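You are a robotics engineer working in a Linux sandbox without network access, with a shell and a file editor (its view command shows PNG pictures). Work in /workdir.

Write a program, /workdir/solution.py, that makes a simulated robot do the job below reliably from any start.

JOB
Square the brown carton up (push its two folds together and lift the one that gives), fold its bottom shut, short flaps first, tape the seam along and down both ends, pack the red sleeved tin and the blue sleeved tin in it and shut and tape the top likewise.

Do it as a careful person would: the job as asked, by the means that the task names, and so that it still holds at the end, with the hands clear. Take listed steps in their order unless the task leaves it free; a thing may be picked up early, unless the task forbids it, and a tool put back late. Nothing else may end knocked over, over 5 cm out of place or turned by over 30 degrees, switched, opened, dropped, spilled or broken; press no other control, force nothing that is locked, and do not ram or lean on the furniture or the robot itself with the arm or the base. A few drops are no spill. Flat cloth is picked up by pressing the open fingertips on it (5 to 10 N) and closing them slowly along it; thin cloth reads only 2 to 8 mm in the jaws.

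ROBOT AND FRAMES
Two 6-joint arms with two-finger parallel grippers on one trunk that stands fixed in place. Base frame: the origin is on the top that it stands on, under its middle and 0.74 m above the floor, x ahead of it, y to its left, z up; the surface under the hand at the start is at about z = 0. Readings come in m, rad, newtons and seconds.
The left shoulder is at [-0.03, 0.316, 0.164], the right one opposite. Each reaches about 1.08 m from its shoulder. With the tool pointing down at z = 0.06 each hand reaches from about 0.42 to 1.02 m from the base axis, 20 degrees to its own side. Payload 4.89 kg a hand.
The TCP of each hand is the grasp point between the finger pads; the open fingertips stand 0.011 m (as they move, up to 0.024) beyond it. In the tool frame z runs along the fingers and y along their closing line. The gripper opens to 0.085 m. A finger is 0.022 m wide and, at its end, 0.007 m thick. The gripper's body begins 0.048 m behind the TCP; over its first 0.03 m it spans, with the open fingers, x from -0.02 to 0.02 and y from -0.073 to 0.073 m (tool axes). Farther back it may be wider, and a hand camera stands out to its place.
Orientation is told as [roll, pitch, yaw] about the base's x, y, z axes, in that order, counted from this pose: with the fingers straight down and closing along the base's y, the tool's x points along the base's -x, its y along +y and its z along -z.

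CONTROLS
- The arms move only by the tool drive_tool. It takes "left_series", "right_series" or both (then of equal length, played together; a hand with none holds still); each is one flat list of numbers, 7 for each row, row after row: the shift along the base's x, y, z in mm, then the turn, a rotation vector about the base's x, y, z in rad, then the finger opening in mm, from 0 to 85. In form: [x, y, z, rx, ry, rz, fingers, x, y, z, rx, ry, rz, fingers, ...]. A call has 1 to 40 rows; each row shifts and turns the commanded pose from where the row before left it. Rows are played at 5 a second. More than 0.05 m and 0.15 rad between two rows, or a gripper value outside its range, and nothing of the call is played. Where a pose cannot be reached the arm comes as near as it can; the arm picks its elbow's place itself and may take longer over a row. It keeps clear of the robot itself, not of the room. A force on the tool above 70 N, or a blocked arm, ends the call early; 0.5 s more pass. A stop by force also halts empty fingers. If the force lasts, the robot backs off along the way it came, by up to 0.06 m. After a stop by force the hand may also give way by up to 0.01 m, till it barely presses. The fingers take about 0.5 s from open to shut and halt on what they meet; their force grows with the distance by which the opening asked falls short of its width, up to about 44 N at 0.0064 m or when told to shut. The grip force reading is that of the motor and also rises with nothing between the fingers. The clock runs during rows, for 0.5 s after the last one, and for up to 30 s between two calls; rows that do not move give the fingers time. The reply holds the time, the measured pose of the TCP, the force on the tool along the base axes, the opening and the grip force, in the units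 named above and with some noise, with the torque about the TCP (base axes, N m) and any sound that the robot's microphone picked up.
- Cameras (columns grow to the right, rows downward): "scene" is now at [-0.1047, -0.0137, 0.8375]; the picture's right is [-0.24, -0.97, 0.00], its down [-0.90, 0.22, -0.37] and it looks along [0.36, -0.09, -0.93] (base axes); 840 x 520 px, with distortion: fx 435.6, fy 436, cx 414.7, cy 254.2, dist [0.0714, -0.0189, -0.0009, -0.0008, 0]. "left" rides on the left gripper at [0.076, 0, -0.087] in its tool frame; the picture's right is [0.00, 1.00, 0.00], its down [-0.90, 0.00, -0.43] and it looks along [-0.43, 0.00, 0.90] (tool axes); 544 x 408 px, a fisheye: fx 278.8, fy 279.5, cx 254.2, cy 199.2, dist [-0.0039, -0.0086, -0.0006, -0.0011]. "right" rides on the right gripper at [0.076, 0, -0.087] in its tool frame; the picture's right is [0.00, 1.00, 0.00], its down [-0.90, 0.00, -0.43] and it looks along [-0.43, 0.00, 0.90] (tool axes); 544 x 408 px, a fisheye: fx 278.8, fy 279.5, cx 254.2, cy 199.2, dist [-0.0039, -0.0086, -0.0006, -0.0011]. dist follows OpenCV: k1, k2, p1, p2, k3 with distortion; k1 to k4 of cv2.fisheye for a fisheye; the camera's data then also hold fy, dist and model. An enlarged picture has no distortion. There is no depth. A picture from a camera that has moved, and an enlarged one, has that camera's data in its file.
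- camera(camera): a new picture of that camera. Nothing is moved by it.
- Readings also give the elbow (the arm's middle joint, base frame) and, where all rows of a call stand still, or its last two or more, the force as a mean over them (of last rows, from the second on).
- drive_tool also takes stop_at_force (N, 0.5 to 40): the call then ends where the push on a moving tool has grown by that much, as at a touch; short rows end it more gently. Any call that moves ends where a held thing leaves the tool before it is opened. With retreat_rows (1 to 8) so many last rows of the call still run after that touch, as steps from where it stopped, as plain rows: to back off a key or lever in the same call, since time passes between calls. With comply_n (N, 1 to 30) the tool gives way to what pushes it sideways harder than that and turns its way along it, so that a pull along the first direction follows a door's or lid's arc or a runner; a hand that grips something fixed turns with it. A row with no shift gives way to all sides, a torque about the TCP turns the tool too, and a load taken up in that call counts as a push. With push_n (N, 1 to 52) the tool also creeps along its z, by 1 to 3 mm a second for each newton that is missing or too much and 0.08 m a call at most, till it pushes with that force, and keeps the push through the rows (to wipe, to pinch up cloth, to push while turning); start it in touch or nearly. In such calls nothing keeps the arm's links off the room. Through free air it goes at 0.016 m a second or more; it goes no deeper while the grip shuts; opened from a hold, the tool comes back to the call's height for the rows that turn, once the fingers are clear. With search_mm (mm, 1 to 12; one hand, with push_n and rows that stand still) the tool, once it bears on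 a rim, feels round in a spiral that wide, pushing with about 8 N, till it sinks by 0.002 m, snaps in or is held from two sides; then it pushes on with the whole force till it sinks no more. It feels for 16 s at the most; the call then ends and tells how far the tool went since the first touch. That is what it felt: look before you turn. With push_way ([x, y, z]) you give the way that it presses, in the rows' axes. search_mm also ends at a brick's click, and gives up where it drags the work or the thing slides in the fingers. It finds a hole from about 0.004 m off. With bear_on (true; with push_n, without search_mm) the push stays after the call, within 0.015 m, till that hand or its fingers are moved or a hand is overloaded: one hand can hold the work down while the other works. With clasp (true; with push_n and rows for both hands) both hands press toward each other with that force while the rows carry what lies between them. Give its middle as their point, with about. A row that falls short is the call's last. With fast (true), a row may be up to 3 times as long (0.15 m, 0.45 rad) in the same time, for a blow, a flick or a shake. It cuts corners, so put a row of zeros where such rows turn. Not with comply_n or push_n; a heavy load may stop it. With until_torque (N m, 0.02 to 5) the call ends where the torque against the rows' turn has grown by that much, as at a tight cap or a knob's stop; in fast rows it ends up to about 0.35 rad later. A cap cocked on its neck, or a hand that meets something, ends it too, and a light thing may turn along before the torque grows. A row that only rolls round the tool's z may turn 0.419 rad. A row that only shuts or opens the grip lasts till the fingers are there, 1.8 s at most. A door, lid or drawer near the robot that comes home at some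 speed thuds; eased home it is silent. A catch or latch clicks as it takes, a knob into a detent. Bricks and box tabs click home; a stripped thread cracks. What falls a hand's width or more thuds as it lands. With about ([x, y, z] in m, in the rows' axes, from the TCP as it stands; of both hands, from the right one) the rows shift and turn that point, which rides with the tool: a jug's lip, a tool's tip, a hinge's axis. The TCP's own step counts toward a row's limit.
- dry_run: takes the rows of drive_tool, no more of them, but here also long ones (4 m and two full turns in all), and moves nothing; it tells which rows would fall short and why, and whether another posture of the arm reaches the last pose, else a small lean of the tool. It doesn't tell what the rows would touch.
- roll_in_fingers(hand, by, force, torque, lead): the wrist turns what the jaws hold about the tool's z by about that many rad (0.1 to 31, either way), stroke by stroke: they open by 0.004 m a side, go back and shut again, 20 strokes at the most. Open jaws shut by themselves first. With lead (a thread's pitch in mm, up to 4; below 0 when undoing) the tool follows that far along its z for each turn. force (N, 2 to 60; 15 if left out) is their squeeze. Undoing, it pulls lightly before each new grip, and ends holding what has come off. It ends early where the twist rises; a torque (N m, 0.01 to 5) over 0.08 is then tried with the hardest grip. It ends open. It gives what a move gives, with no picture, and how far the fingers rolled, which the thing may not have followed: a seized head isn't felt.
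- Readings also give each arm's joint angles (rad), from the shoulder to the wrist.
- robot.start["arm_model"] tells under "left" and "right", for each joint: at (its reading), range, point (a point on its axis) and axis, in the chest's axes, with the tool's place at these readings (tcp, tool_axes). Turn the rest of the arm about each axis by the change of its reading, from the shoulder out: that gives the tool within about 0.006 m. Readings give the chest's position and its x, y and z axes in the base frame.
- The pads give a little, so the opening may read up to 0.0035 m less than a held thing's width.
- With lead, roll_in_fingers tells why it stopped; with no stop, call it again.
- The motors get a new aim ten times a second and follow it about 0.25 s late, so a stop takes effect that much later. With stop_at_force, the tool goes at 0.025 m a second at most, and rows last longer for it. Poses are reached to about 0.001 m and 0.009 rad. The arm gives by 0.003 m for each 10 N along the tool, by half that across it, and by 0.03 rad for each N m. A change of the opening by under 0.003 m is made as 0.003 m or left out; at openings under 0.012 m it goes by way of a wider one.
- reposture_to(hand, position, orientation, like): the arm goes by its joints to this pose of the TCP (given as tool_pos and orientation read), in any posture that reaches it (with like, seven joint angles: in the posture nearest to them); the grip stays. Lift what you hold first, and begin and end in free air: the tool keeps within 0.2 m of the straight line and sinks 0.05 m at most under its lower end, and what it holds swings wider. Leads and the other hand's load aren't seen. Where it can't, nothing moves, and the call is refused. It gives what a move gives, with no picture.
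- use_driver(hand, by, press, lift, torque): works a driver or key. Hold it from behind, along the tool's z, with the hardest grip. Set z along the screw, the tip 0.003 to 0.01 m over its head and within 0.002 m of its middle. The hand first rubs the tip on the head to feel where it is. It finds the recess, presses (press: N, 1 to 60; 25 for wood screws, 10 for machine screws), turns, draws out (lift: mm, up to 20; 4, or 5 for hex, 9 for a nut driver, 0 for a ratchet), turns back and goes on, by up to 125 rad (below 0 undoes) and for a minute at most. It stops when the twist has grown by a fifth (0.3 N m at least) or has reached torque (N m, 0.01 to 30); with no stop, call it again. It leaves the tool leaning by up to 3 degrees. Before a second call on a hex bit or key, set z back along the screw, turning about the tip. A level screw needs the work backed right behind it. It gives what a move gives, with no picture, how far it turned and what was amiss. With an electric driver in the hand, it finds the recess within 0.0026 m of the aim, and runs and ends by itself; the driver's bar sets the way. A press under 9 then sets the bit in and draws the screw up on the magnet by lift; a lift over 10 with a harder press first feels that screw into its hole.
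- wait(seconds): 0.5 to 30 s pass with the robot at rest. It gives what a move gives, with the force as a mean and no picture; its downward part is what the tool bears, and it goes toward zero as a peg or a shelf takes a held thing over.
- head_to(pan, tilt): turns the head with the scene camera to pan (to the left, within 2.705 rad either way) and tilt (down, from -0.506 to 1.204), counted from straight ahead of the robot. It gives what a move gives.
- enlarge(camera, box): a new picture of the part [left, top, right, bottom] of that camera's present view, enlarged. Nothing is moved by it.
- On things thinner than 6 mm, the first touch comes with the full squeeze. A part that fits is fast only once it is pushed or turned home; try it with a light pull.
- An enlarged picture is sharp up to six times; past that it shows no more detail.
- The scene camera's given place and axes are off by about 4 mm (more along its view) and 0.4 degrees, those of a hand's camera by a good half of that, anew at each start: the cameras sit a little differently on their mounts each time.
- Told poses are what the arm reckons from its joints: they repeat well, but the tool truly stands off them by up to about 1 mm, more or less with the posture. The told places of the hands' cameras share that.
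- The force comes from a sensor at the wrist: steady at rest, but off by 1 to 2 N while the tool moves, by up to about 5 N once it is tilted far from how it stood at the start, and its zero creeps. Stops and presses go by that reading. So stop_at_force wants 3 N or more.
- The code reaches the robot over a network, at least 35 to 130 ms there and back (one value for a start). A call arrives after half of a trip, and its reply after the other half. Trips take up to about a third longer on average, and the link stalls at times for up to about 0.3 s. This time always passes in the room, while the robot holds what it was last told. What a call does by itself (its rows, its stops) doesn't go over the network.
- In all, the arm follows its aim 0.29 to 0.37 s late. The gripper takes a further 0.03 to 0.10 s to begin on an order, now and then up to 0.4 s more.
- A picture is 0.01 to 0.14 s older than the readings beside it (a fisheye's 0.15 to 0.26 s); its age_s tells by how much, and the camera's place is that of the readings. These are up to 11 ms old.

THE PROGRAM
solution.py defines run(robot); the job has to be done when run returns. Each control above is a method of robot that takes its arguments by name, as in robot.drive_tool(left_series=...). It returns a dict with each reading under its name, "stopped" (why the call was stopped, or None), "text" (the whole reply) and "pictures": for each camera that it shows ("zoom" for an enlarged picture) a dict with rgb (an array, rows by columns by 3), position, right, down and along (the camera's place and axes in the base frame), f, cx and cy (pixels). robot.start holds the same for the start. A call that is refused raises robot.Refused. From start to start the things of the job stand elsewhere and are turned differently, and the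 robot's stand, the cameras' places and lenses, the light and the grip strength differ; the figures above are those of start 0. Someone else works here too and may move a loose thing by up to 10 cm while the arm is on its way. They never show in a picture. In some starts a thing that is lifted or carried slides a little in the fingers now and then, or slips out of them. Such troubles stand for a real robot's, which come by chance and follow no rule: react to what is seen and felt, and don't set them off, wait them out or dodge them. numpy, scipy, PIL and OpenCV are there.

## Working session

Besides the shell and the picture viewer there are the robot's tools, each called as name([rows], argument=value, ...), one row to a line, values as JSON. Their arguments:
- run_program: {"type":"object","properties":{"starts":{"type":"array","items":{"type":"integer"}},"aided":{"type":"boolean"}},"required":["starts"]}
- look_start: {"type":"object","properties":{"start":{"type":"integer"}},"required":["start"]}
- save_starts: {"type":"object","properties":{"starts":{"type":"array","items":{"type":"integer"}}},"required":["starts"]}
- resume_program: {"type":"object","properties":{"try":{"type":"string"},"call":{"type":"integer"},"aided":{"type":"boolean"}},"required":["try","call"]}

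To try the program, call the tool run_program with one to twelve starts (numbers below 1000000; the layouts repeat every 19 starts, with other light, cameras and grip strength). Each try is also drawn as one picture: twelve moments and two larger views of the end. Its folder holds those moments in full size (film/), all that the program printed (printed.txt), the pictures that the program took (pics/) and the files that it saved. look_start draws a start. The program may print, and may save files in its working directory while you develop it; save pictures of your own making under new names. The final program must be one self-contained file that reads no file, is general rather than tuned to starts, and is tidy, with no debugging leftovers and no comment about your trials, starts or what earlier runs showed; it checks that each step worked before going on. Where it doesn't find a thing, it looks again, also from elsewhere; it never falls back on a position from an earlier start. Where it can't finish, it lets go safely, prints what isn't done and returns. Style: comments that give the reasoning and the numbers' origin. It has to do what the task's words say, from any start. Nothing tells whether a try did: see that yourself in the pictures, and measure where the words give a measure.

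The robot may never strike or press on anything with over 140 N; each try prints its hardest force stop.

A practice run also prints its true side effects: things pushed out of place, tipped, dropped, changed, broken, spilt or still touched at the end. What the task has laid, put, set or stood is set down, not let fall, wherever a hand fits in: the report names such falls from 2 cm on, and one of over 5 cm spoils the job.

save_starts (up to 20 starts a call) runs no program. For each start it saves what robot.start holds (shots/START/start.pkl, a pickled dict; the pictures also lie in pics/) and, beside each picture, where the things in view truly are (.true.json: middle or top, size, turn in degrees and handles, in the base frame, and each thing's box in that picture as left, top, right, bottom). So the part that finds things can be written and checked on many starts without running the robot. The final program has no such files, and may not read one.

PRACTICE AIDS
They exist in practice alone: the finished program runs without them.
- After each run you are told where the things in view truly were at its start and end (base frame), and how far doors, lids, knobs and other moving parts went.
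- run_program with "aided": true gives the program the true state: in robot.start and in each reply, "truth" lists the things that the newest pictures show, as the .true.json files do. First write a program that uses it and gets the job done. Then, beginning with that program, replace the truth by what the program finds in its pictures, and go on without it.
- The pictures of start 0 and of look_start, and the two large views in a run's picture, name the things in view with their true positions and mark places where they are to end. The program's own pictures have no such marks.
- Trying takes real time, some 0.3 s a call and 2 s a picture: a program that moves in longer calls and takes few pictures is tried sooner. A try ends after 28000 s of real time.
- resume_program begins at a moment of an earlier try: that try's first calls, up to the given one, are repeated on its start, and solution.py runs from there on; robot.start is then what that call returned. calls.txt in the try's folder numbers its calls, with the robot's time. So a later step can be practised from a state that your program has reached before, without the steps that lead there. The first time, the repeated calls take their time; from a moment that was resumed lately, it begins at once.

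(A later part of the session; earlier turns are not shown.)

View /workdir/v/b.png

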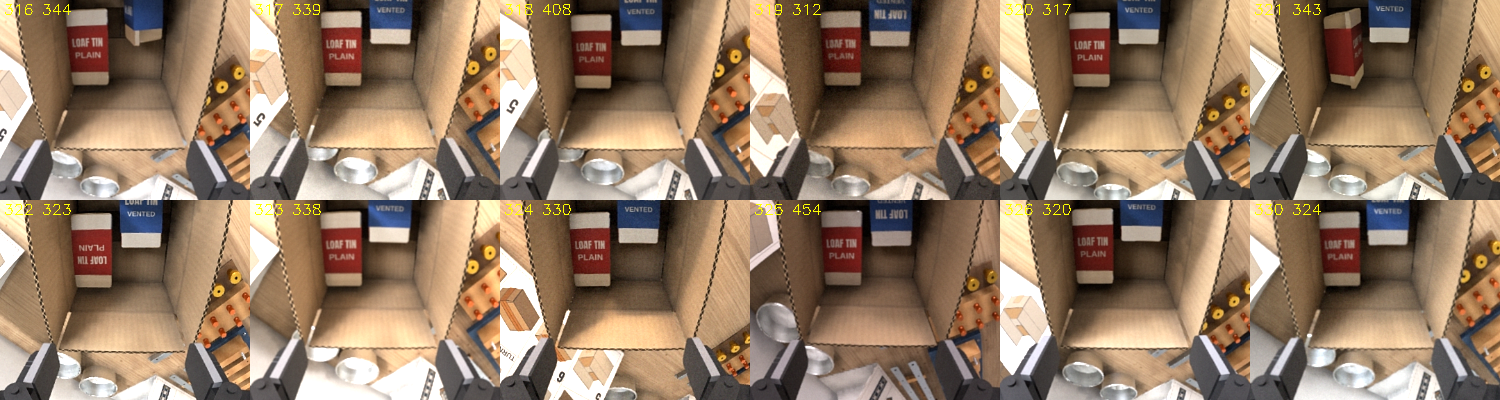

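```bash
cd /workdir; python - <<'EOF'
import cv2,numpy as np
d='runs/091_start325/pics/'; ims=[]
for n in '354_zoom 357_right 361_left 618_scene 627_zoom 630_right 634_left 647_zoom'.split():
    im=cv2.imread(d+n+'.png')
    if 'scene' in n: im=im[40:300,300:650]
    im=cv2.convertScaleAbs(cv2.resize(im,(400,320),interpolation=cv2.INTER_AREA),alpha=1.5); cv2.putText(im,n,(3,14),0,0.5,(0,255,255),1); ims.append(im)
cv2.imwrite('v/a.png',np.vstack([np.hstack(ims[:4]),np.hstack(ims[4:])]))
EOF
sed -n '535,605p' runs/091_start325/calls.txt | awk '{printf "%s:%s%s ",$1,$2,($4=="drive_tool"?"":$4)}'; echo; sed -n '270,325p' runs/091_start325/calls.txt | awk '{printf "%s:%s%s ",$1,$2,($4=="drive_tool"?"":$4)}'
```

```text
535:1570.9 536:1571.0camera 537:1573.6enlarge 538:1579.3 539:1580.4wait 540:1580.5camera 541:1582.1 542:1584.7 543:1586.4 544:1591.5 545:1598.4 546:1607.0 547:1610.3 548:1611.8 549:1613.3 550:1614.8 551:1616.3 552:1617.8 553:1619.9 554:1622.4 555:1624.1 556:1626.5 557:1628.8 558:1630.3 559:1633.6 560:1635.3 561:1636.8 562:1639.9 563:1641.4 564:1643.1 565:1645.2 566:1657.4 567:1661.1 568:1664.2 569:1668.1 570:1672.2 571:1673.7 572:1675.2 573:1676.7 574:1678.2 575:1679.7 576:1681.2 577:1685.3 578:1686.8 579:1688.3 580:1689.8 581:1691.3 582:1692.8 583:1694.3 584:1695.8 585:1697.3 586:1699.0 587:1699.1camera 588:1704.0 589:1708.3 590:1711.0 591:1715.4 592:1717.1 593:1718.6 594:1723.9 595:1724.0camera 596:1726.8enlarge 597:1730.7 598:1731.8wait 599:1731.9camera 600:1735.6 601:1741.4 602:1742.5wait 603:1742.6camera 604:1748.7 605:1753.8 
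270:801.4 271:804.0 272:805.9 273:811.0 274:817.5 275:826.4 276:829.7 277:831.2 278:832.7 279:834.2 280:835.7 281:837.9 282:840.4 283:841.9 284:844.2 285:846.5 286:849.8 287:851.5 288:853.0 289:856.1 290:857.8 291:859.9 292:879.1 293:883.4 294:886.5 295:890.4 296:894.5 297:898.8 298:904.3 299:907.6 300:909.3 301:910.8 302:912.4 303:919.3 304:921.2 305:922.7 306:924.2 307:925.7 308:927.8 309:929.9 310:931.2 311:932.4 312:933.5 313:935.2 314:936.3 315:937.4 316:942.9 317:946.3 318:949.2 319:953.5 320:955.2 321:956.7 322:962.9 323:963.0camera 324:966.8enlarge 325:970.4 
```

View /workdir/v/a.png

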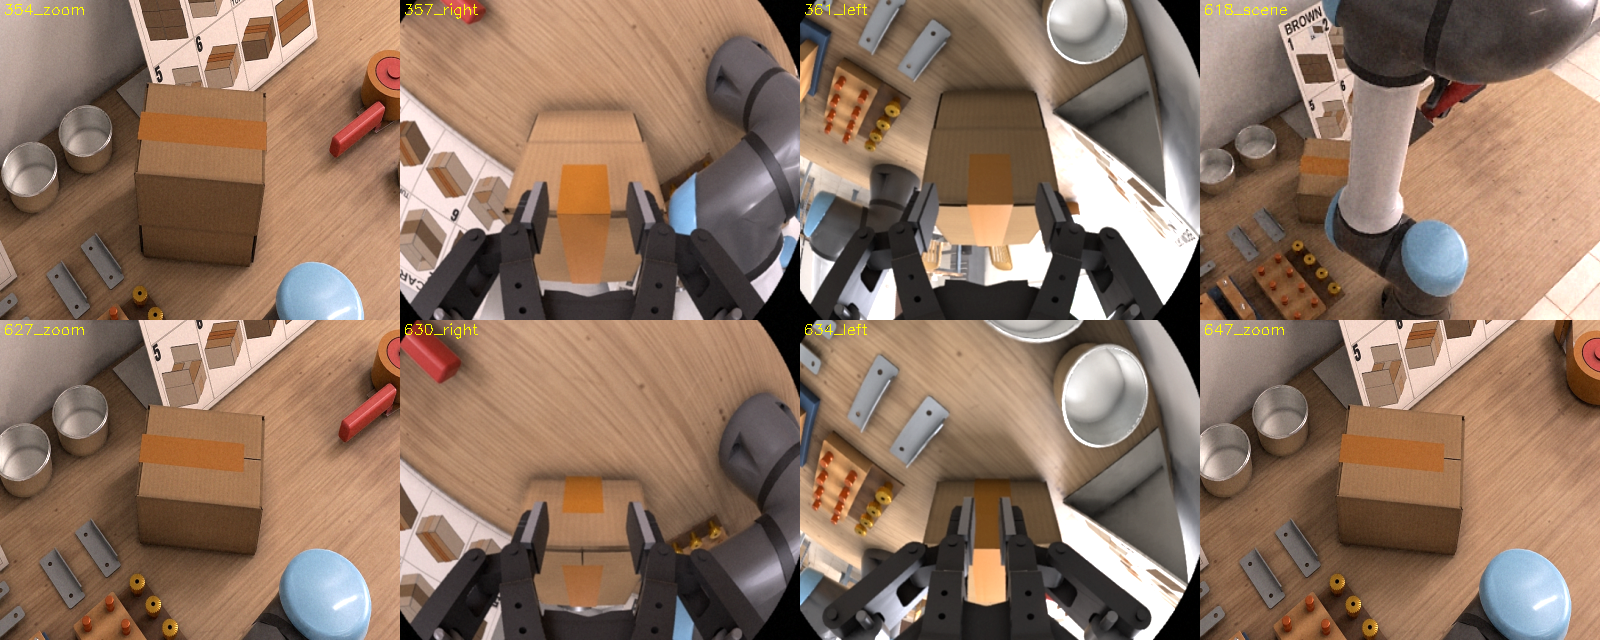

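```bash
cd /workdir; grep -n "def shows_tape" -A75 src/d_see.py; grep -n "shows_tape" src/*.py
```

```text
265:def shows_tape(picture, box, end):
266-    """Whether tape lies all along an end wall (-1, 1) or the seam (0) of the standing box."""
267-    if end:
268-        line = [[end * OUTER[0], 0, box.top() - depth] for depth in sweep(0.008, 0.04, 0.004)]
269-    else:
270-        line = [[along, 0, box.top()] for along in sweep(-0.09, 0.09, 0.01)]
271-    colours, seen = picture.sample(apply(box.ground(), np.array(line) + np.array([[0 * Y], [0.045 * Y], [-0.045 * Y]])), 0.002)
272-    bare = (colours[1:].mean(0) - colours[0]) @ BLUE < 0.2   # the card beside it is bluer by about 0.5
273-    return (bare & (seen.min(0) > 0.95)).mean() <= 0.25
274-
275-
276-# The leaflets are A3 sheets on stands that lean back. Their frame is at the middle of the lower edge.
277-LEAFLET_HALF_WIDTH, LEAFLET_LENGTH, LEAFLET_SLOPE = 0.21, 0.297, X * sin(27) + Z * cos(27)
278-
279-
280-def leaflet_outline():
281-    foot = Y * LEAFLET_HALF_WIDTH
282-    return Outline(
283-        (step_of(LIGHT + BLUE, 0.8), straight(-foot, foot, -X, 8)),
284-        (step_of(LIGHT + BLUE, 0.8), joined(*[straight(s * foot, s * foot + 0.12 * LEAFLET_SLOPE, s * Y, 3) for s in (1, -1)])))
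285-
286-
287-def leaflet_block(place):
288-    """The sheet with 2 cm behind it."""
289-    return place @ pose(0 * Z, axes(LEAFLET_SLOPE, X)) @ pose([0.01, 0, LEAFLET_LENGTH / 2]), np.array([0.01, LEAFLET_HALF_WIDTH, LEAFLET_LENGTH / 2])
290-
291-
292-OUTLINES = {"gun": gun_outline(), "red tin": TinOutline(RED), "blue tin": TinOutline(BLUE / 1.5), "carton": carton_outline()}
293-MAP_POINTS = np.insert(MAP_LOW + MAP_STEP * np.moveaxis(np.indices(MAP_SHAPE), 0, -1), 2, 0, -1)
294-
295-
296-def table_colour(colours, seen):
297-    """The wood's colour: the median of all that is brownish between the arms, or else anywhere."""
298-    is_wood = (seen > 0.95) & (colours @ BLUE < -0.2)
299-    is_near_by = is_wood & (norm(MAP_POINTS - [0.3, -0.1, 0]) < 0.6)
300-    return np.median(colours[next(part for part in (is_near_by, is_wood, seen >= 0) if part.any())], 0)
301-
302-
303-def is_plain(picture, frames):
304-    """At which poses the flat carton would cover one colour. Card varies by 0.2 or less, shadows included, and clutter by 0.4 or more."""
305-    face = footprint(FIXED_FOLD + 0.02, GIVING_FOLD - 0.02, FLAT_HALF_WIDTH - 0.02, 0.04)[:, :3]
306-    colours, seen = picture.sample(apply(frames, face), 0.003)
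307-    weights = (seen > 0.95) / ((seen > 0.95).sum(1, keepdims=True) + 1e-9)
308-    mean = (weights[..., None] * colours).sum(1, keepdims=True)
309-    return (weights * norm((colours - mean) @ CONTRAST.T)).sum(1) < 0.3
310-
311-
312-def find(picture, name, near=None):
313-    """The best pose for a loose thing anywhere in a picture, or within 20 cm of a pose, and its score."""
314-    outline = OUTLINES[name]
315-    height = {"gun": HUB[2], "carton": SLIT[2]}.get(name, 2 * TIN[2])
316-    points = MAP_POINTS + height * Z
317-    colours, seen = picture.sample(points, 0.001)
318-    if name == "carton":   # a slit is much darker than the plain brown card on both sides of it
319-        closed = cv2.morphologyEx(colours, cv2.MORPH_CLOSE, np.ones((3, 3)))
320-        plain = cv2.morphologyEx(closed, cv2.MORPH_GRADIENT, np.ones((7, 7))).max(-1) < 0.3
321-        clue = (closed - colours) @ LIGHT * plain * (norm((closed - table_colour(colours, seen)) @ CONTRAST.T) < 0.6)
322-        pivots, yaws, width, least = (SLIT, SLIT * [1, -1, 1]), range(0, 360, 2), 0.005, 0.1
323-    else:
324-        clue = cv2.blur((colours - table_colour(colours, seen)) @ (BLUE / 1.5 if name == "blue tin" else RED) * seen, (7, 7))
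325-        pivots, yaws = ([HUB], range(0, 360, 5)) if name == "gun" else ([height * Z], range(0, 180, 10))
326-        width, least = 0.006, 0.35
327-    possible = (seen > 0.95) & (points[..., 0] < 0.62) & (near is None or norm(MAP_POINTS - near[:3, 3]) < 0.2)
328-    clue = np.where(possible, clue, 0).ravel()
329-    order = np.argsort(-clue)[:400]
330-    return outline.search(picture, points.reshape(-1, 3)[order[clue[order] > least]], pivots, yaws, width, is_plain if name == "carton" else None)
331-
332-
333-def without_gun(picture, name, places):
334-    """The gun's red hub can pass for the red tin, so it is masked for that."""
335-    if name != "red tin" or "gun" not in places:
336-        return picture
337-    picture = copy(picture)
338-    picture.hide([[*apply(places["gun"], HUB), 0.04]])
339-    return picture
340-
src/d_see.py:265:def shows_tape(picture, box, end):
src/e_job.py:649:        if box.flat_ends != box.shut and shows_tape(close_up, box, 0) and all(self.tape_goes_down(box, end, close_up) for end in (-1, 1)):
src/e_job.py:662:        return shows_tape(picture, box, end)
```

```bash
cd /workdir; cat runs/091_start325/printed.txt | tail -40; cat dev/replay.py; cat dev/ends.py
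```

```text
Done: square the carton.
Done: stand it bottom up.
Letting go and looking again: a move was stopped (stopped in row 8 (left hand): the force on the tool changed by as much as was asked; the commanded pose now lies on the row's line, as far along as the tool got).
Letting go and looking again: a move was stopped (stopped in row 8 (left hand): the force on the tool changed by as much as was asked; the commanded pose now lies on the row's line, as far along as the tool got).
Letting go and looking again: a move was stopped (stopped in row 8 (left hand): the force on the tool changed by as much as was asked; the commanded pose now lies on the row's line, as far along as the tool got).
Letting go and looking again: a move was stopped (stopped in row 8 (left hand): the force on the tool changed by as much as was asked; the commanded pose now lies on the row's line, as far along as the tool got).
Letting go and looking again: a move was stopped (stopped in row 8 (left hand): the force on the tool changed by as much as was asked; the commanded pose now lies on the row's line, as far along as the tool got).
Letting go and looking again: a move was stopped (stopped in row 8 (left hand): the force on the tool changed by as much as was asked; the commanded pose now lies on the row's line, as far along as the tool got).
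Done: fold the bottom's short flaps.
Done: fold the bottom's long flaps.
Done: tape the bottom.
Done: turn the box over.
Done: pack the red tin.
Done: pack the blue tin.
Letting go and looking again: a move was stopped (stopped in row 8 (left hand): the force on the tool changed by as much as was asked; the commanded pose now lies on the row's line, as far along as the tool got).
Letting go and looking again: a move was stopped (stopped in row 8 (left hand): the force on the tool changed by as much as was asked; the commanded pose now lies on the row's line, as far along as the tool got).
Done: fold the top's short flaps.
Done: fold the top's long flaps.
Letting go and looking again: the right hand found nothing to press on.
Done: tape the top.
Done: put the tape gun back.
# survey of a final-build run, from its saved pictures
import sys; sys.path.insert(0,'/workdir/dev')
from see import *
def surveyed(run,upto=None):
    r='/workdir/runs/'+run; F=[f for f in sorted(glob.glob(r+'/pics/*_scene.png')) if '/000_' not in f]
    st=pickle.load(open('/workdir/shots/0/start.pkl','rb')); it=iter(F)
    class R:
        start=st; Refused=KeyError
        def camera(s,camera): f=next(it); return {'pictures':{camera:xlib.loadpic(f)}}
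        def head_to(s,**k): pass
    j=S.Job(R()); c=j.cell; c.drive=lambda *a,**k: None; c.fold_back=lambda *a: None
    for a in c.arms: a.joints=S.FOLDED_BACK.copy(); a.tool=a.aim=a.shape(a.joints)[0]
    j.survey(); j.files=F
    return j
def show_map(j,path='/workdir/v/a.png',extra=()):
    im=np.dstack([np.where(j.cell.clutter>0,255,80).astype('u1')]*3); im=cv2.resize(im,None,fx=3,fy=3,interpolation=cv2.INTER_NEAREST)
    def px(p): return tuple((((np.array(p[:2])-S.MAP_LOW)/S.MAP_STEP+0.5)*3).astype(int)[::-1].tolist())
    for n,bl in j.cell.blocks.items():
        for f,h in bl:
            if max(h)<1: cv2.polylines(im,[np.array([px(S.apply(f,np.array(s)*h)) for s in((1,1,-1),(1,-1,-1),(-1,-1,-1),(-1,1,-1))])],True,(0,0,255))
    for f in extra: cv2.polylines(im,[np.array([px(S.apply(f,np.array(s)*S.OUTER)) for s in((1,1,-1),(1,-1,-1),(-1,-1,-1),(-1,1,-1))])],True,(0,160,0))
    return im[::-1,::-1]
# for each run: close-up and far end wall after each taping
import sys,glob,cv2,json,numpy as np
ims=[]
for r in sys.argv[1:]:
    r=glob.glob('/workdir/runs/%s'%r)[0]; F=sorted(glob.glob(r+'/pics/*.png')); row=[]
    for a,b in zip(F,F[1:]):
        if 'zoom' in a and 'left' in b:
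            d=json.load(open(b[:-3]+'json'))
            if d['along'][0]<-0.05 and d['along'][1]<-0.1 and d['position'][0]>0.38 and d['position'][2]<0.36:
                for f in (a,b):
                    im=cv2.imread(f); H,W=im.shape[:2]
                    im=im[H//5:-H//5,W//5:-W//5] if f==a else im[20:300,110:400]
                    im=cv2.resize(im,(190,190),interpolation=cv2.INTER_AREA); im=cv2.convertScaleAbs(im,alpha=150/np.percentile(im,85))
                    cv2.putText(im,r[-3:]+' '+f.split('/')[-1][:3],(3,14),0,0.5,(0,255,255),1); row.append(im)
    row=(row[:2]+row[-2:]+[np.zeros((190,190,3),'u1')]*4)[:4]; ims.append(np.hstack(row))
ims+=[ims[0]*0]*(len(ims)%2)
cv2.imwrite('/workdir/v/a.png',np.vstack([np.hstack(ims[i:i+2]) for i in range(0,len(ims),2)]))
```

```bash
cd /workdir; sed -n 500,720p src/e_job.py
```

```text
                poses = [flap_hand(ground, hinge, outward, rotation, angle) for angle in (-20, *sweep(-5, 93, 10), 60, 30)]
                found.append(Move([pose(ground[:3, :3] @ outward * 0.03 + Z * 0.03) @ poses[0], *poses, raised(poses[-1], 0.06)]))
            return found

        (crease, folded), pinches = box.long_flap(1), []
        for grip in corner_grips(1):
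            poses = [crease @ pose(0 * Z, turn(X, angle)) @ grip for angle in (*np.linspace(folded, 48, 7), 32, 18)]
            pinches.append(Move([drawn_back(poses[0], 0.06), *poses, drawn_back(poses[-1], 0.06)]))
        holds = [ground @ touching(np.array([0, -0.03, top - 2 * CARD]), leaning(-Y, lean, camera * Y), OPEN, -Z)
                 for lean, camera in product((0, 5), (-1, 1))]
        with self.supposing(box=box.body(*[([0, side * INNER[1], top], [INNER[0], CARD, FLAP]) for side in (1, -1)])):
            pinch, hold = self.cell.choose_pair(pinches, 0.03, [Move([raised(hold, 0.11), hold]) for hold in holds], OPEN, "box")
        with self.supposing(box=box.body()):
            right = self.cell.choose(self.right, shutting(-Y), SHUT, work="box", beside=pinch.balls[-4:])
            # In front of the right arm's base, that arm lies over the other flap, all but its far end.
            lefts = shutting(Y) if self.worker is self.left else shutting(Y, 0.06, (15, 25), (50, 40))
            return pinch, hold, right, self.cell.choose(self.left, lefts, SHUT, work="box", beside=right.balls[-4:])

    def taping_frame(self, box):
        """The box's ground frame with x the way that the tape runs."""
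        return box.ground() @ on_table(0, 0, self.reverse)

    def taping_outline(self, box, grip):
        """The tool's main poses in taping: five while a hand holds ahead of it, then five with that hand behind."""
        top = box.top()
        wall, over = OUTER[0] + ROLLER_RADIUS, top + ROLLER_RADIUS
        return [self.taping_frame(box) @ gun_pose(*where) @ grip for where in (
            (-wall - 0.03, top - LEG, START_TILT), (-wall, top - LEG, START_TILT), (-wall, top - 0.03, START_TILT),
            (-wall, over, START_TILT), (-0.07, over, START_TILT + 5), (0.06, over, 40), (wall, over, END_TILT),
            (wall, top - LEG, END_TILT), (wall, top - LEG, CUT_TILT), (wall + 0.03, top - LEG, CUT_TILT))]

    def taping(self, box, grip=None):
        """The outline of the worker's move with the gun, and the helper's holds ahead of it and behind it."""
        grip = self.taping_grip if grip is None else grip

        def hold(beside, opening, *ranges):
            """The open hand across the seam, a fingertip on each long flap."""
            tools = [self.taping_frame(box) @ touching(np.array([at, 0, box.top()]), turn(Z, yaw) @ leaning(X, lean, camera * X), opening, -Z)
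                     for at, yaw, lean, camera in product(*ranges, (1, -1))]
            return self.cell.choose(self.helper, [Move([raised(tool, 0.07), tool]) for tool in tools], opening, work="box", beside=beside)

        with self.supposing(without=["gun"], box=box.body()):
            taper = self.cell.choose(self.worker, [Move(self.taping_outline(box, grip))], HANDLE_WIDTH, load_of("gun", grip), "box")
            if self.helper is self.right:
                ahead = hold(taper.balls[:5], 0.065, (0.05, 0.07, 0.03), (-20, -35, 0, -50), (40, 25, 55, 10))
            else:   # the left hand reaches that far only when leant back towards its base
                ahead = hold(taper.balls[:5], OPEN, (0.05, 0.06), (-130, -125, -120), (55, 40, 65))
            return taper, ahead, hold(taper.balls[5:], 0.065, (-0.075, -0.06), (180, 165, 195, 150, 210), (40, 25, 55, 10))

    def peeking(self, box, end):
        """A move of either hand to where its camera sees an end wall of the box."""
        ground = box.ground() @ on_table(0, 0, 90 - 90 * end)
        moves = [Move([ground @ pose([out, 0, box.top() + up], leaning(X, lean, camera * X))])
                 for out, up, lean, camera in product((0.19, 0.16), (0.04, 0.08), (45, 30, 15), (1, -1))]
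        with suppress(Trouble):
            return self.cell.choose(self.left, moves, self.left.opening)
        return self.cell.choose(self.right, moves, self.right.opening)

    def packing(self, box, corner):
        """The worker's move that lays a tin lengthwise in one of two opposite corners, and then pushes it to the wall.

        The knuckles have only 7 mm to either side in the box (14 mm with shut fingers), so the hand goes
        in along its middle and then swings about them. Two fingers do not fit beside two tins, so the
        tins lie staggered and are held near their outer ends.
        """
        ground = box.ground() @ on_table(0, 0, 90 + 90 * corner)
        tool, rim = pose(Z * 2 * CARD) @ PACKING_GRIPS[0], box.top() - CARD + FLAP
        knuckles = drawn_back(tool, 0.095)[:3, 3]
        poses = [ground @ pose([-out, aside, height]) @ placed(knuckles, knuckles, turn(X, swing)) @ tool for out, aside, swing, height in (
            (0.02, 0, 0, rim + 0.03), (0.02, 0, 0, 0.074), (0.035, 0.003, 11, 0.062), (0.035, 0.003, 11, 0.003),
            (0.02, -0.007, -12, 0.074), (0.02, -0.007, -12, 0.014), (0.02, 0.001, 5, 0.014))]
        with self.supposing(box=box.walls()):
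            return self.cell.choose(self.worker, [Move(poses)], 2 * TIN[1], work="box")


# -------------------------------------------------------------------------------------------- job

TRIES = 6   # for each action of a step


class Job:
    """The steps of the job, and where the things are believed to be."""

    def __init__(self, robot):
        self.cell = Cell(robot)
        self.eyes, self.plan = Eyes(self.cell), Planner(self.cell)
        self.left, self.right = self.cell.arms
        self.places = {}       # of the things that lie on the table
        self.parked = {}       # where the tins are out of the way
        self.held = {}         # for a hand's side: the name of what it holds, its grip, and where that lay
        self.packed = set()
        self.box = None        # once the carton has been opened
        self.shapes = []       # what else may have become of the box since it was last seen
        self.squaring_site = self.rolling_site = self.folding_site = self.turning_site = self.sense = None
        self.reserved = {}     # for each loose thing, the balls of the planned moves that it had better be clear of
        self.homes = {}        # where each lay when it was first taken
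        self.shoved = False
        self.flaps_clear = {}  # for each end of the box, where that is known better than by sight

    # ---- keeping track

    def set_place(self, name, place):
        self.places[name] = place
        self.cell.blocks[name] = blocks_of(name, place)

    def forget(self, name):
        self.places.pop(name, None)
        self.cell.blocks.pop(name, None)

    def set_box(self, box, *shapes):
        self.box, self.shapes = box, list(shapes)
        self.cell.blocks["box"] = box.blocks() if box else []

    @staticmethod
    def holds(arm, name):
        return WIDTHS[name][0] < arm.width < WIDTHS[name][1]

    def home(self, name):
        return self.homes.get(name, self.places[name])

    def missing(self):
        return [name for name in BALLS if name not in self.places and name not in self.packed]

    def look_around(self):
        """Take the arms out of the way and see where everything is now."""
        if set(self.missing()) & set(TINS) and self.box and self.box.upper_end == 1:
            self.cell.travel(self.plan.worker, self.plan.packing(self.box, 1).poses[0], OPEN)
            self.packed |= self.eyes.tins_in(self.box, self.plan.worker)
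        picture = self.eyes.look()
        if self.box and "carton" in self.places:   # has it opened?
            box, score = find_box(picture, [self.box, *self.shapes], self.cell.clutter)
            if score > BOX_FOUND + 0.05 and box.angle > 15:
                self.forget("carton")
            self.set_box(None if "carton" in self.places else box)
        lost = self.missing()
        for name in sorted(self.places, key=lambda name: name != "gun"):
            place, score = find_again(picture, name, self.places)
            if score > FOUND:   # else it is hidden, and a hand's camera will check before it is taken
                self.set_place(name, self.eyes.flat_carton(place) if name == "carton" else place)
            elif name == "carton":
                lost.append(name)
        if self.box:
            self.look_at_box(picture)
        for name, place in self.eyes.find_things(lost, self.places)[0].items() if lost else ():
            self.set_place(name, place)

    def look_at_box(self, picture):
        box, close_up = self.eyes.box(picture, [self.box, *self.shapes])
        self.set_box(box)
        if box.flat_ends != box.shut and shows_tape(close_up, box, 0) and all(self.tape_goes_down(box, end, close_up) for end in (-1, 1)):
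            self.set_box(Box(box.frame, box.flat_ends))

    def tape_goes_down(self, box, end, picture):
        """Whether there is tape on an end wall. A hand looks at one that the picture shows at under 10 degrees."""
        sight = apply(inverse(box.ground()), picture.position) - [end * OUTER[0], 0, box.top()]
        if end * sight[0] < sin(10) * norm(sight):
            try:
                move = self.plan.peeking(box, end)
                self.cell.begin(move)
            except Trouble:   # without room for that, the rest of the strip has to do
                return True
            picture = self.eyes.hand_picture(move.arm)
        return shows_tape(picture, box, end)

    def notice_move(self):
        """Look past the arms whether the carton has been moved. If so, note where it seems to be."""
        picture = self.eyes.glance()
        if self.box:
            box, score = find_box(picture, [self.box, *self.shapes], self.cell.clutter, BOX_PLAIN)
            if score > BOX_FOUND + 0.05 and not is_near(box.frame, self.box.frame, 0.016, 7):
                self.set_box(box, self.box, *self.shapes)
                return True
        else:
            place, score = find_again(picture, "carton", self.places)
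            if score > FOUND and not is_near(place, self.places["carton"], 0.012, 4):
                self.set_place("carton", place)
                return True

    def check_in_place(self):
        """Someone may have moved the carton while the arms were on their way."""
        self.eyes.check("carton", self.box.frame if self.box else self.places["carton"], self.notice_move)

    def let_go(self):
        """After a mishap: free the hands, and set down what one of them still holds."""
        cell = self.cell
        for arm in cell.arms:
            arm.aim = arm.tool
            if arm.side not in self.held or not self.holds(arm, self.held[arm.side][0]):
                self.open(arm, min(arm.width + 0.016, OPEN))
        self.notice_move()
        cell.withdraw()
        for arm in [arm for arm in cell.arms if arm.side in self.held]:
            name, grip, origin = self.held[arm.side]
            spots = shifted(origin, np.array(sorted(product(sweep(-0.12, 0.12, 0.02), sweep(-0.12, 0.12, 0.02), [0]), key=np.linalg.norm)))
            room = np.minimum(self.plan.floor_room(spots, BALLS[name]), self.plan.handling(arm, name, spots, grip))
            self.put(arm, spots[np.minimum(room, 0.004).argmax()])

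    # ---- loose things

    def pick(self, arm, name, grips):
        """Grip a loose thing by the best of the grips."""
        cell, place = self.cell, self.places[name]
        move = cell.choose(arm, [Move(reaching(place, grip), grip) for grip in grips], JAWS[name], work=name)
        cell.begin(move)
        self.forget(name)   # it has to be searched for unless it shows here
        self.set_place(name, self.eyes.loose_thing(name, {**self.places, name: place}, arm))
        if not is_near(self.places[name], place, 0.02, 12):
            raise Trouble(f"the {name} is not where it was")
        above, tool, *_ = reaching(self.places[name], move.way)
        cell.drive({arm: [above, blend(above, tool, 0.4)]})
        cell.drive({arm: [tool]}, 0.006, guard=12)
        cell.grip(arm, SHUT)
        if not self.holds(arm, name):
            raise Trouble(f"the fingers missed the {name}")
        self.homes.setdefault(name, self.places[name])
        return move.way

    def lift(self, arm, name, grip):
        place = self.places[name]
        self.held[arm.side], arm.load = (name, grip, place), load_of(name, grip)
        self.forget(name)
```

```bash
cd /workdir; sed -n 1,120p src/d_see.py; sed -n 225,266p src/d_see.py; ls runs/091_start325/pics | tail -40
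```

```text
# ---------------------------------------------------------------------------------------- pictures

# Colours are handled as logarithms of red, green and blue. Differences of these do not change with
# the light's strength or cast. Each vector below weighs them into one quality.
LIGHT = np.array([1, 1, 1]) / 3
RED = np.array([1, -1.7, 0.7])      # about 1 more on sleeve and gun than on wood, card or tape
BLUE = np.array([-1, 0, 1])         # about 1.5 more on the blue sleeve, 0.5 more on anything grey
CONTRAST = np.array([LIGHT, [3, -3, 0], [0, -3, 3]])   # hue counts thrice, as it varies little in wood


class Picture:
    """A camera's picture. The balls `hiding` mask the robot's own parts; `mount` is the camera's true pose in its told one."""

    def __init__(self, data, hiding, mount=np.eye(4)):
        camera = pose(data["position"], np.column_stack([data["right"], data["down"], data["along"]])) @ mount
        self.position, self.rotation = camera[:3, 3], camera[:3, :3]
        self.focal, self.centre = np.array([data["f"], data.get("fy", data["f"])]), np.array([data["cx"], data["cy"]])
        self.model, self.distortion = data.get("model"), data.get("dist")
        self.image = np.dstack([np.log(data["rgb"].astype(np.float32) + 8), np.ones(data["rgb"].shape[:2], np.float32)])
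        self.blurred = {}
        self.hide(hiding)

    def project(self, points):
        x, y, z = np.moveaxis(((points - self.position) @ self.rotation).astype(np.float32), -1, 0)
        if self.model == "fisheye":
            radius = np.hypot(x, y) + 1e-9
            angle = np.arctan2(radius, z)
            scale = angle * np.polyval([*self.distortion[3::-1], 1], angle ** 2) / radius
            x, y = x * scale, y * scale
        else:
            x, y = (np.clip(v / np.maximum(z, 0.01), -1.5, 1.5) for v in (x, y))
            if self.model:
                k1, k2, p1, p2, k3 = map(float, self.distortion)
                square = x * x + y * y
                scale = 1 + square * (k1 + square * (k2 + square * k3))
                x, y = (x * scale + 2 * p1 * x * y + p2 * (square + 2 * x * x),
                        y * scale + 2 * p2 * x * y + p1 * (square + 2 * y * y))
        return (np.stack([x, y], -1) * self.focal + self.centre).astype(np.float32)

    def hide(self, balls):
        """Mark what lies behind these balls as not seen."""
        seen = self.image[..., 3].copy()
        for *centre, radius in balls:
            sight = centre - self.position
            if sight @ self.rotation[:, 2] > radius:
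                across = axes(sight, self.rotation[:, 0])
                rim = [centre + radius * across @ [cos(angle), sin(angle), 0] for angle in range(0, 360, 30)]
                cv2.fillConvexPoly(seen, np.rint(self.project(np.array(rim))).astype(np.int32), 0)
        self.image, self.blurred = np.dstack([self.image[..., :3], seen]), {}

    def sample(self, points, blur):
        """The colours at these points, smoothed over `blur` metres there, and how far each is seen (0 to 1)."""
        pixels = self.project(points).reshape(-1, 2)
        sigma = max(0.5, round(2 * blur * self.focal[0] / norm(points.reshape(-1, 3)[0] - self.position)) / 2)
        if sigma not in self.blurred:
            self.blurred[sigma] = cv2.GaussianBlur(self.image, (0, 0), sigma)
        rows = np.resize(pixels, (len(pixels) // 1000 + 1, 1000, 2))   # remap takes no very long rows
        values = cv2.remap(self.blurred[sigma], rows, None, cv2.INTER_LINEAR).reshape(-1, 4)[:len(pixels)]
        values = values.reshape(points.shape[:-1] + (4,))
        return values[..., :3], values[..., 3]


def step_of(colour, strength):
    """An edge with about this much more of a colour on its inside."""
    return lambda inside, on, outside: (inside - outside) @ colour / strength


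def any_step(inside, on, outside):
    return norm((inside - outside) @ CONTRAST.T) / 0.3


def dark_line(strength):
    return lambda inside, on, outside: (np.minimum(inside @ LIGHT, outside @ LIGHT) - on @ LIGHT) / strength


def any_edge(*colours):
    return np.maximum(any_step(*colours), dark_line(0.3)(*colours))


PIECE = 4   # samples to a piece of an edge; they are averaged first, which evens out wood grain and noise
UNSEEN = 0.33   # what a piece out of sight scores: more than a missing one, less than one that is met


def straight(a, b, outward, pieces):
    """An edge from a to b as sample points, and the direction across it."""
    share = ((np.arange(pieces * PIECE) + 0.5) / (pieces * PIECE)).reshape(pieces, PIECE, 1)
    points = np.array(a) * (1 - share) + np.array(b) * share
    return points, outward + 0 * points


def circle(middle, radius, pieces):
    angles = np.linspace(0, 360, pieces * PIECE, endpoint=False).reshape(pieces, PIECE, 1)
    outward = X * cos(angles) + Y * sin(angles)
    return middle + radius * outward, outward


def joined(*edges):
    return tuple(np.concatenate(part) for part in zip(*edges))


class Outline:
    """The edges by which a thing is known, in groups that each have their own look."""

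    def __init__(self, *groups, possible=lambda frames: True):
        self.groups, self.pieces = groups, sum(len(points) for _, (points, _) in groups)
        self.possible = possible   # tells the poses where the thing can be at all

    def score(self, picture, frames, width, groups=None):
        """How well the edges are met (0 to 1) at each of the poses, probing `width` metres to either side."""
        total, count = np.zeros(len(frames)), 0
        for look, (points, outward) in self.groups[:groups]:
            probes = np.stack([points - width * outward, points, points + width * outward])
            for first in range(0, len(frames), 400):
                colours, seen = picture.sample(apply(frames[first:first + 400], probes.reshape(-1, 3)), width / 2)
                strength = np.maximum(look(*np.moveaxis(colours.reshape(-1, *probes.shape).mean(3), 1, 0)), 0)
                is_seen = seen.reshape(-1, *probes.shape[:3]).min((1, 3)) > 0.95
                total[first:first + 400] += np.where(is_seen, strength / (strength + 0.4), UNSEEN).sum(1)
            count += len(points)
        return total / count * self.possible(frames)

    for width in max(0.006, reach[0] / 14), 0.003:   # what it hides of itself changes as it is moved
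        frame, score = box_outline(box, picture, clutter).refine(picture, box.frame, width, reach)
        box, reach = box.but(frame=frame), (0, 0)
    return box, score


def best_fit(picture, shapes, *search):
    return max((fit_box(picture, shape, *search) for shape in shapes), key=lambda result: result[1])


def find_box(picture, shapes, clutter, plain=1):
    """The best of the shapes that the box may have, and its score. Unless one scores `plain` in place, 12 cm around are searched."""
    near = best_fit(picture, shapes, (0.018, 7))
    far = near if near[1] > plain else best_fit(picture, shapes, (0.12, 35), clutter)
    return far if far[1] > near[1] + 0.05 else near


def best_shape(picture, shape_at, expected, angles):
    """The shape at that angle which meets most edges. It takes a whole piece more to overrule what is expected."""
    def merit(angle):
        box = shape_at(angle)
        outline = box_outline(box, picture)
        return (outline.score(picture, box.frame[None], 0.003)[0] - 0.5) * outline.pieces - np.clip(abs(angle - expected) / 12, 0, 1) ** 2

    return shape_at(max(angles, key=merit))


def fit_shape(picture, box):
    """The box with its walls, and while it stands its upper flaps, at the angles that they show."""
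    if not box.upper_end and not box.shut:
        return best_shape(picture, lambda angle: box.but(angle=angle), box.angle, box.angle + sweep(-8, 8, 1))
    if not box.shut:   # it may stand racked, until its short flaps wedge it square
        angles = box.angle + sweep(-12, 12, 2) if max(box.folded[:2]) < 30 else [90]
        box = best_fit(picture, [box.but(angle=angle) for angle in angles])[0]
    for k in (2, 3, 0, 1) if box.upper_end and box.upper_end not in box.flat_ends else ():
        if k > 1 or max(box.folded[2:]) < 30:   # folded long flaps hide the short ones
            box = best_shape(picture, lambda angle: box.but(folded=box.folded[:k] + (angle,) + box.folded[k + 1:]), box.folded[k], range(-15, 79, 3))
    return box


def shows_tape(picture, box, end):
    """Whether tape lies all along an end wall (-1, 1) or the seam (0) of the standing box."""
511_scene.json
511_scene.png
512_zoom.json
512_zoom.png
515_scene.json
515_scene.png
523_scene.json
523_scene.png
524_zoom.json
524_zoom.png
527_scene.json
527_scene.png
555_scene.json
555_scene.png
556_zoom.json
556_zoom.png
558_scene.json
558_scene.png
566_scene.json
566_scene.png
567_zoom.json
567_zoom.png
570_right.json
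570_right.png
618_scene.json
618_scene.png
626_scene.json
626_scene.png
627_zoom.json
627_zoom.png
630_right.json
630_right.png
634_left.json
634_left.png
638_right.json
638_right.png
646_scene.json
646_scene.png
647_zoom.json
647_zoom.png
```

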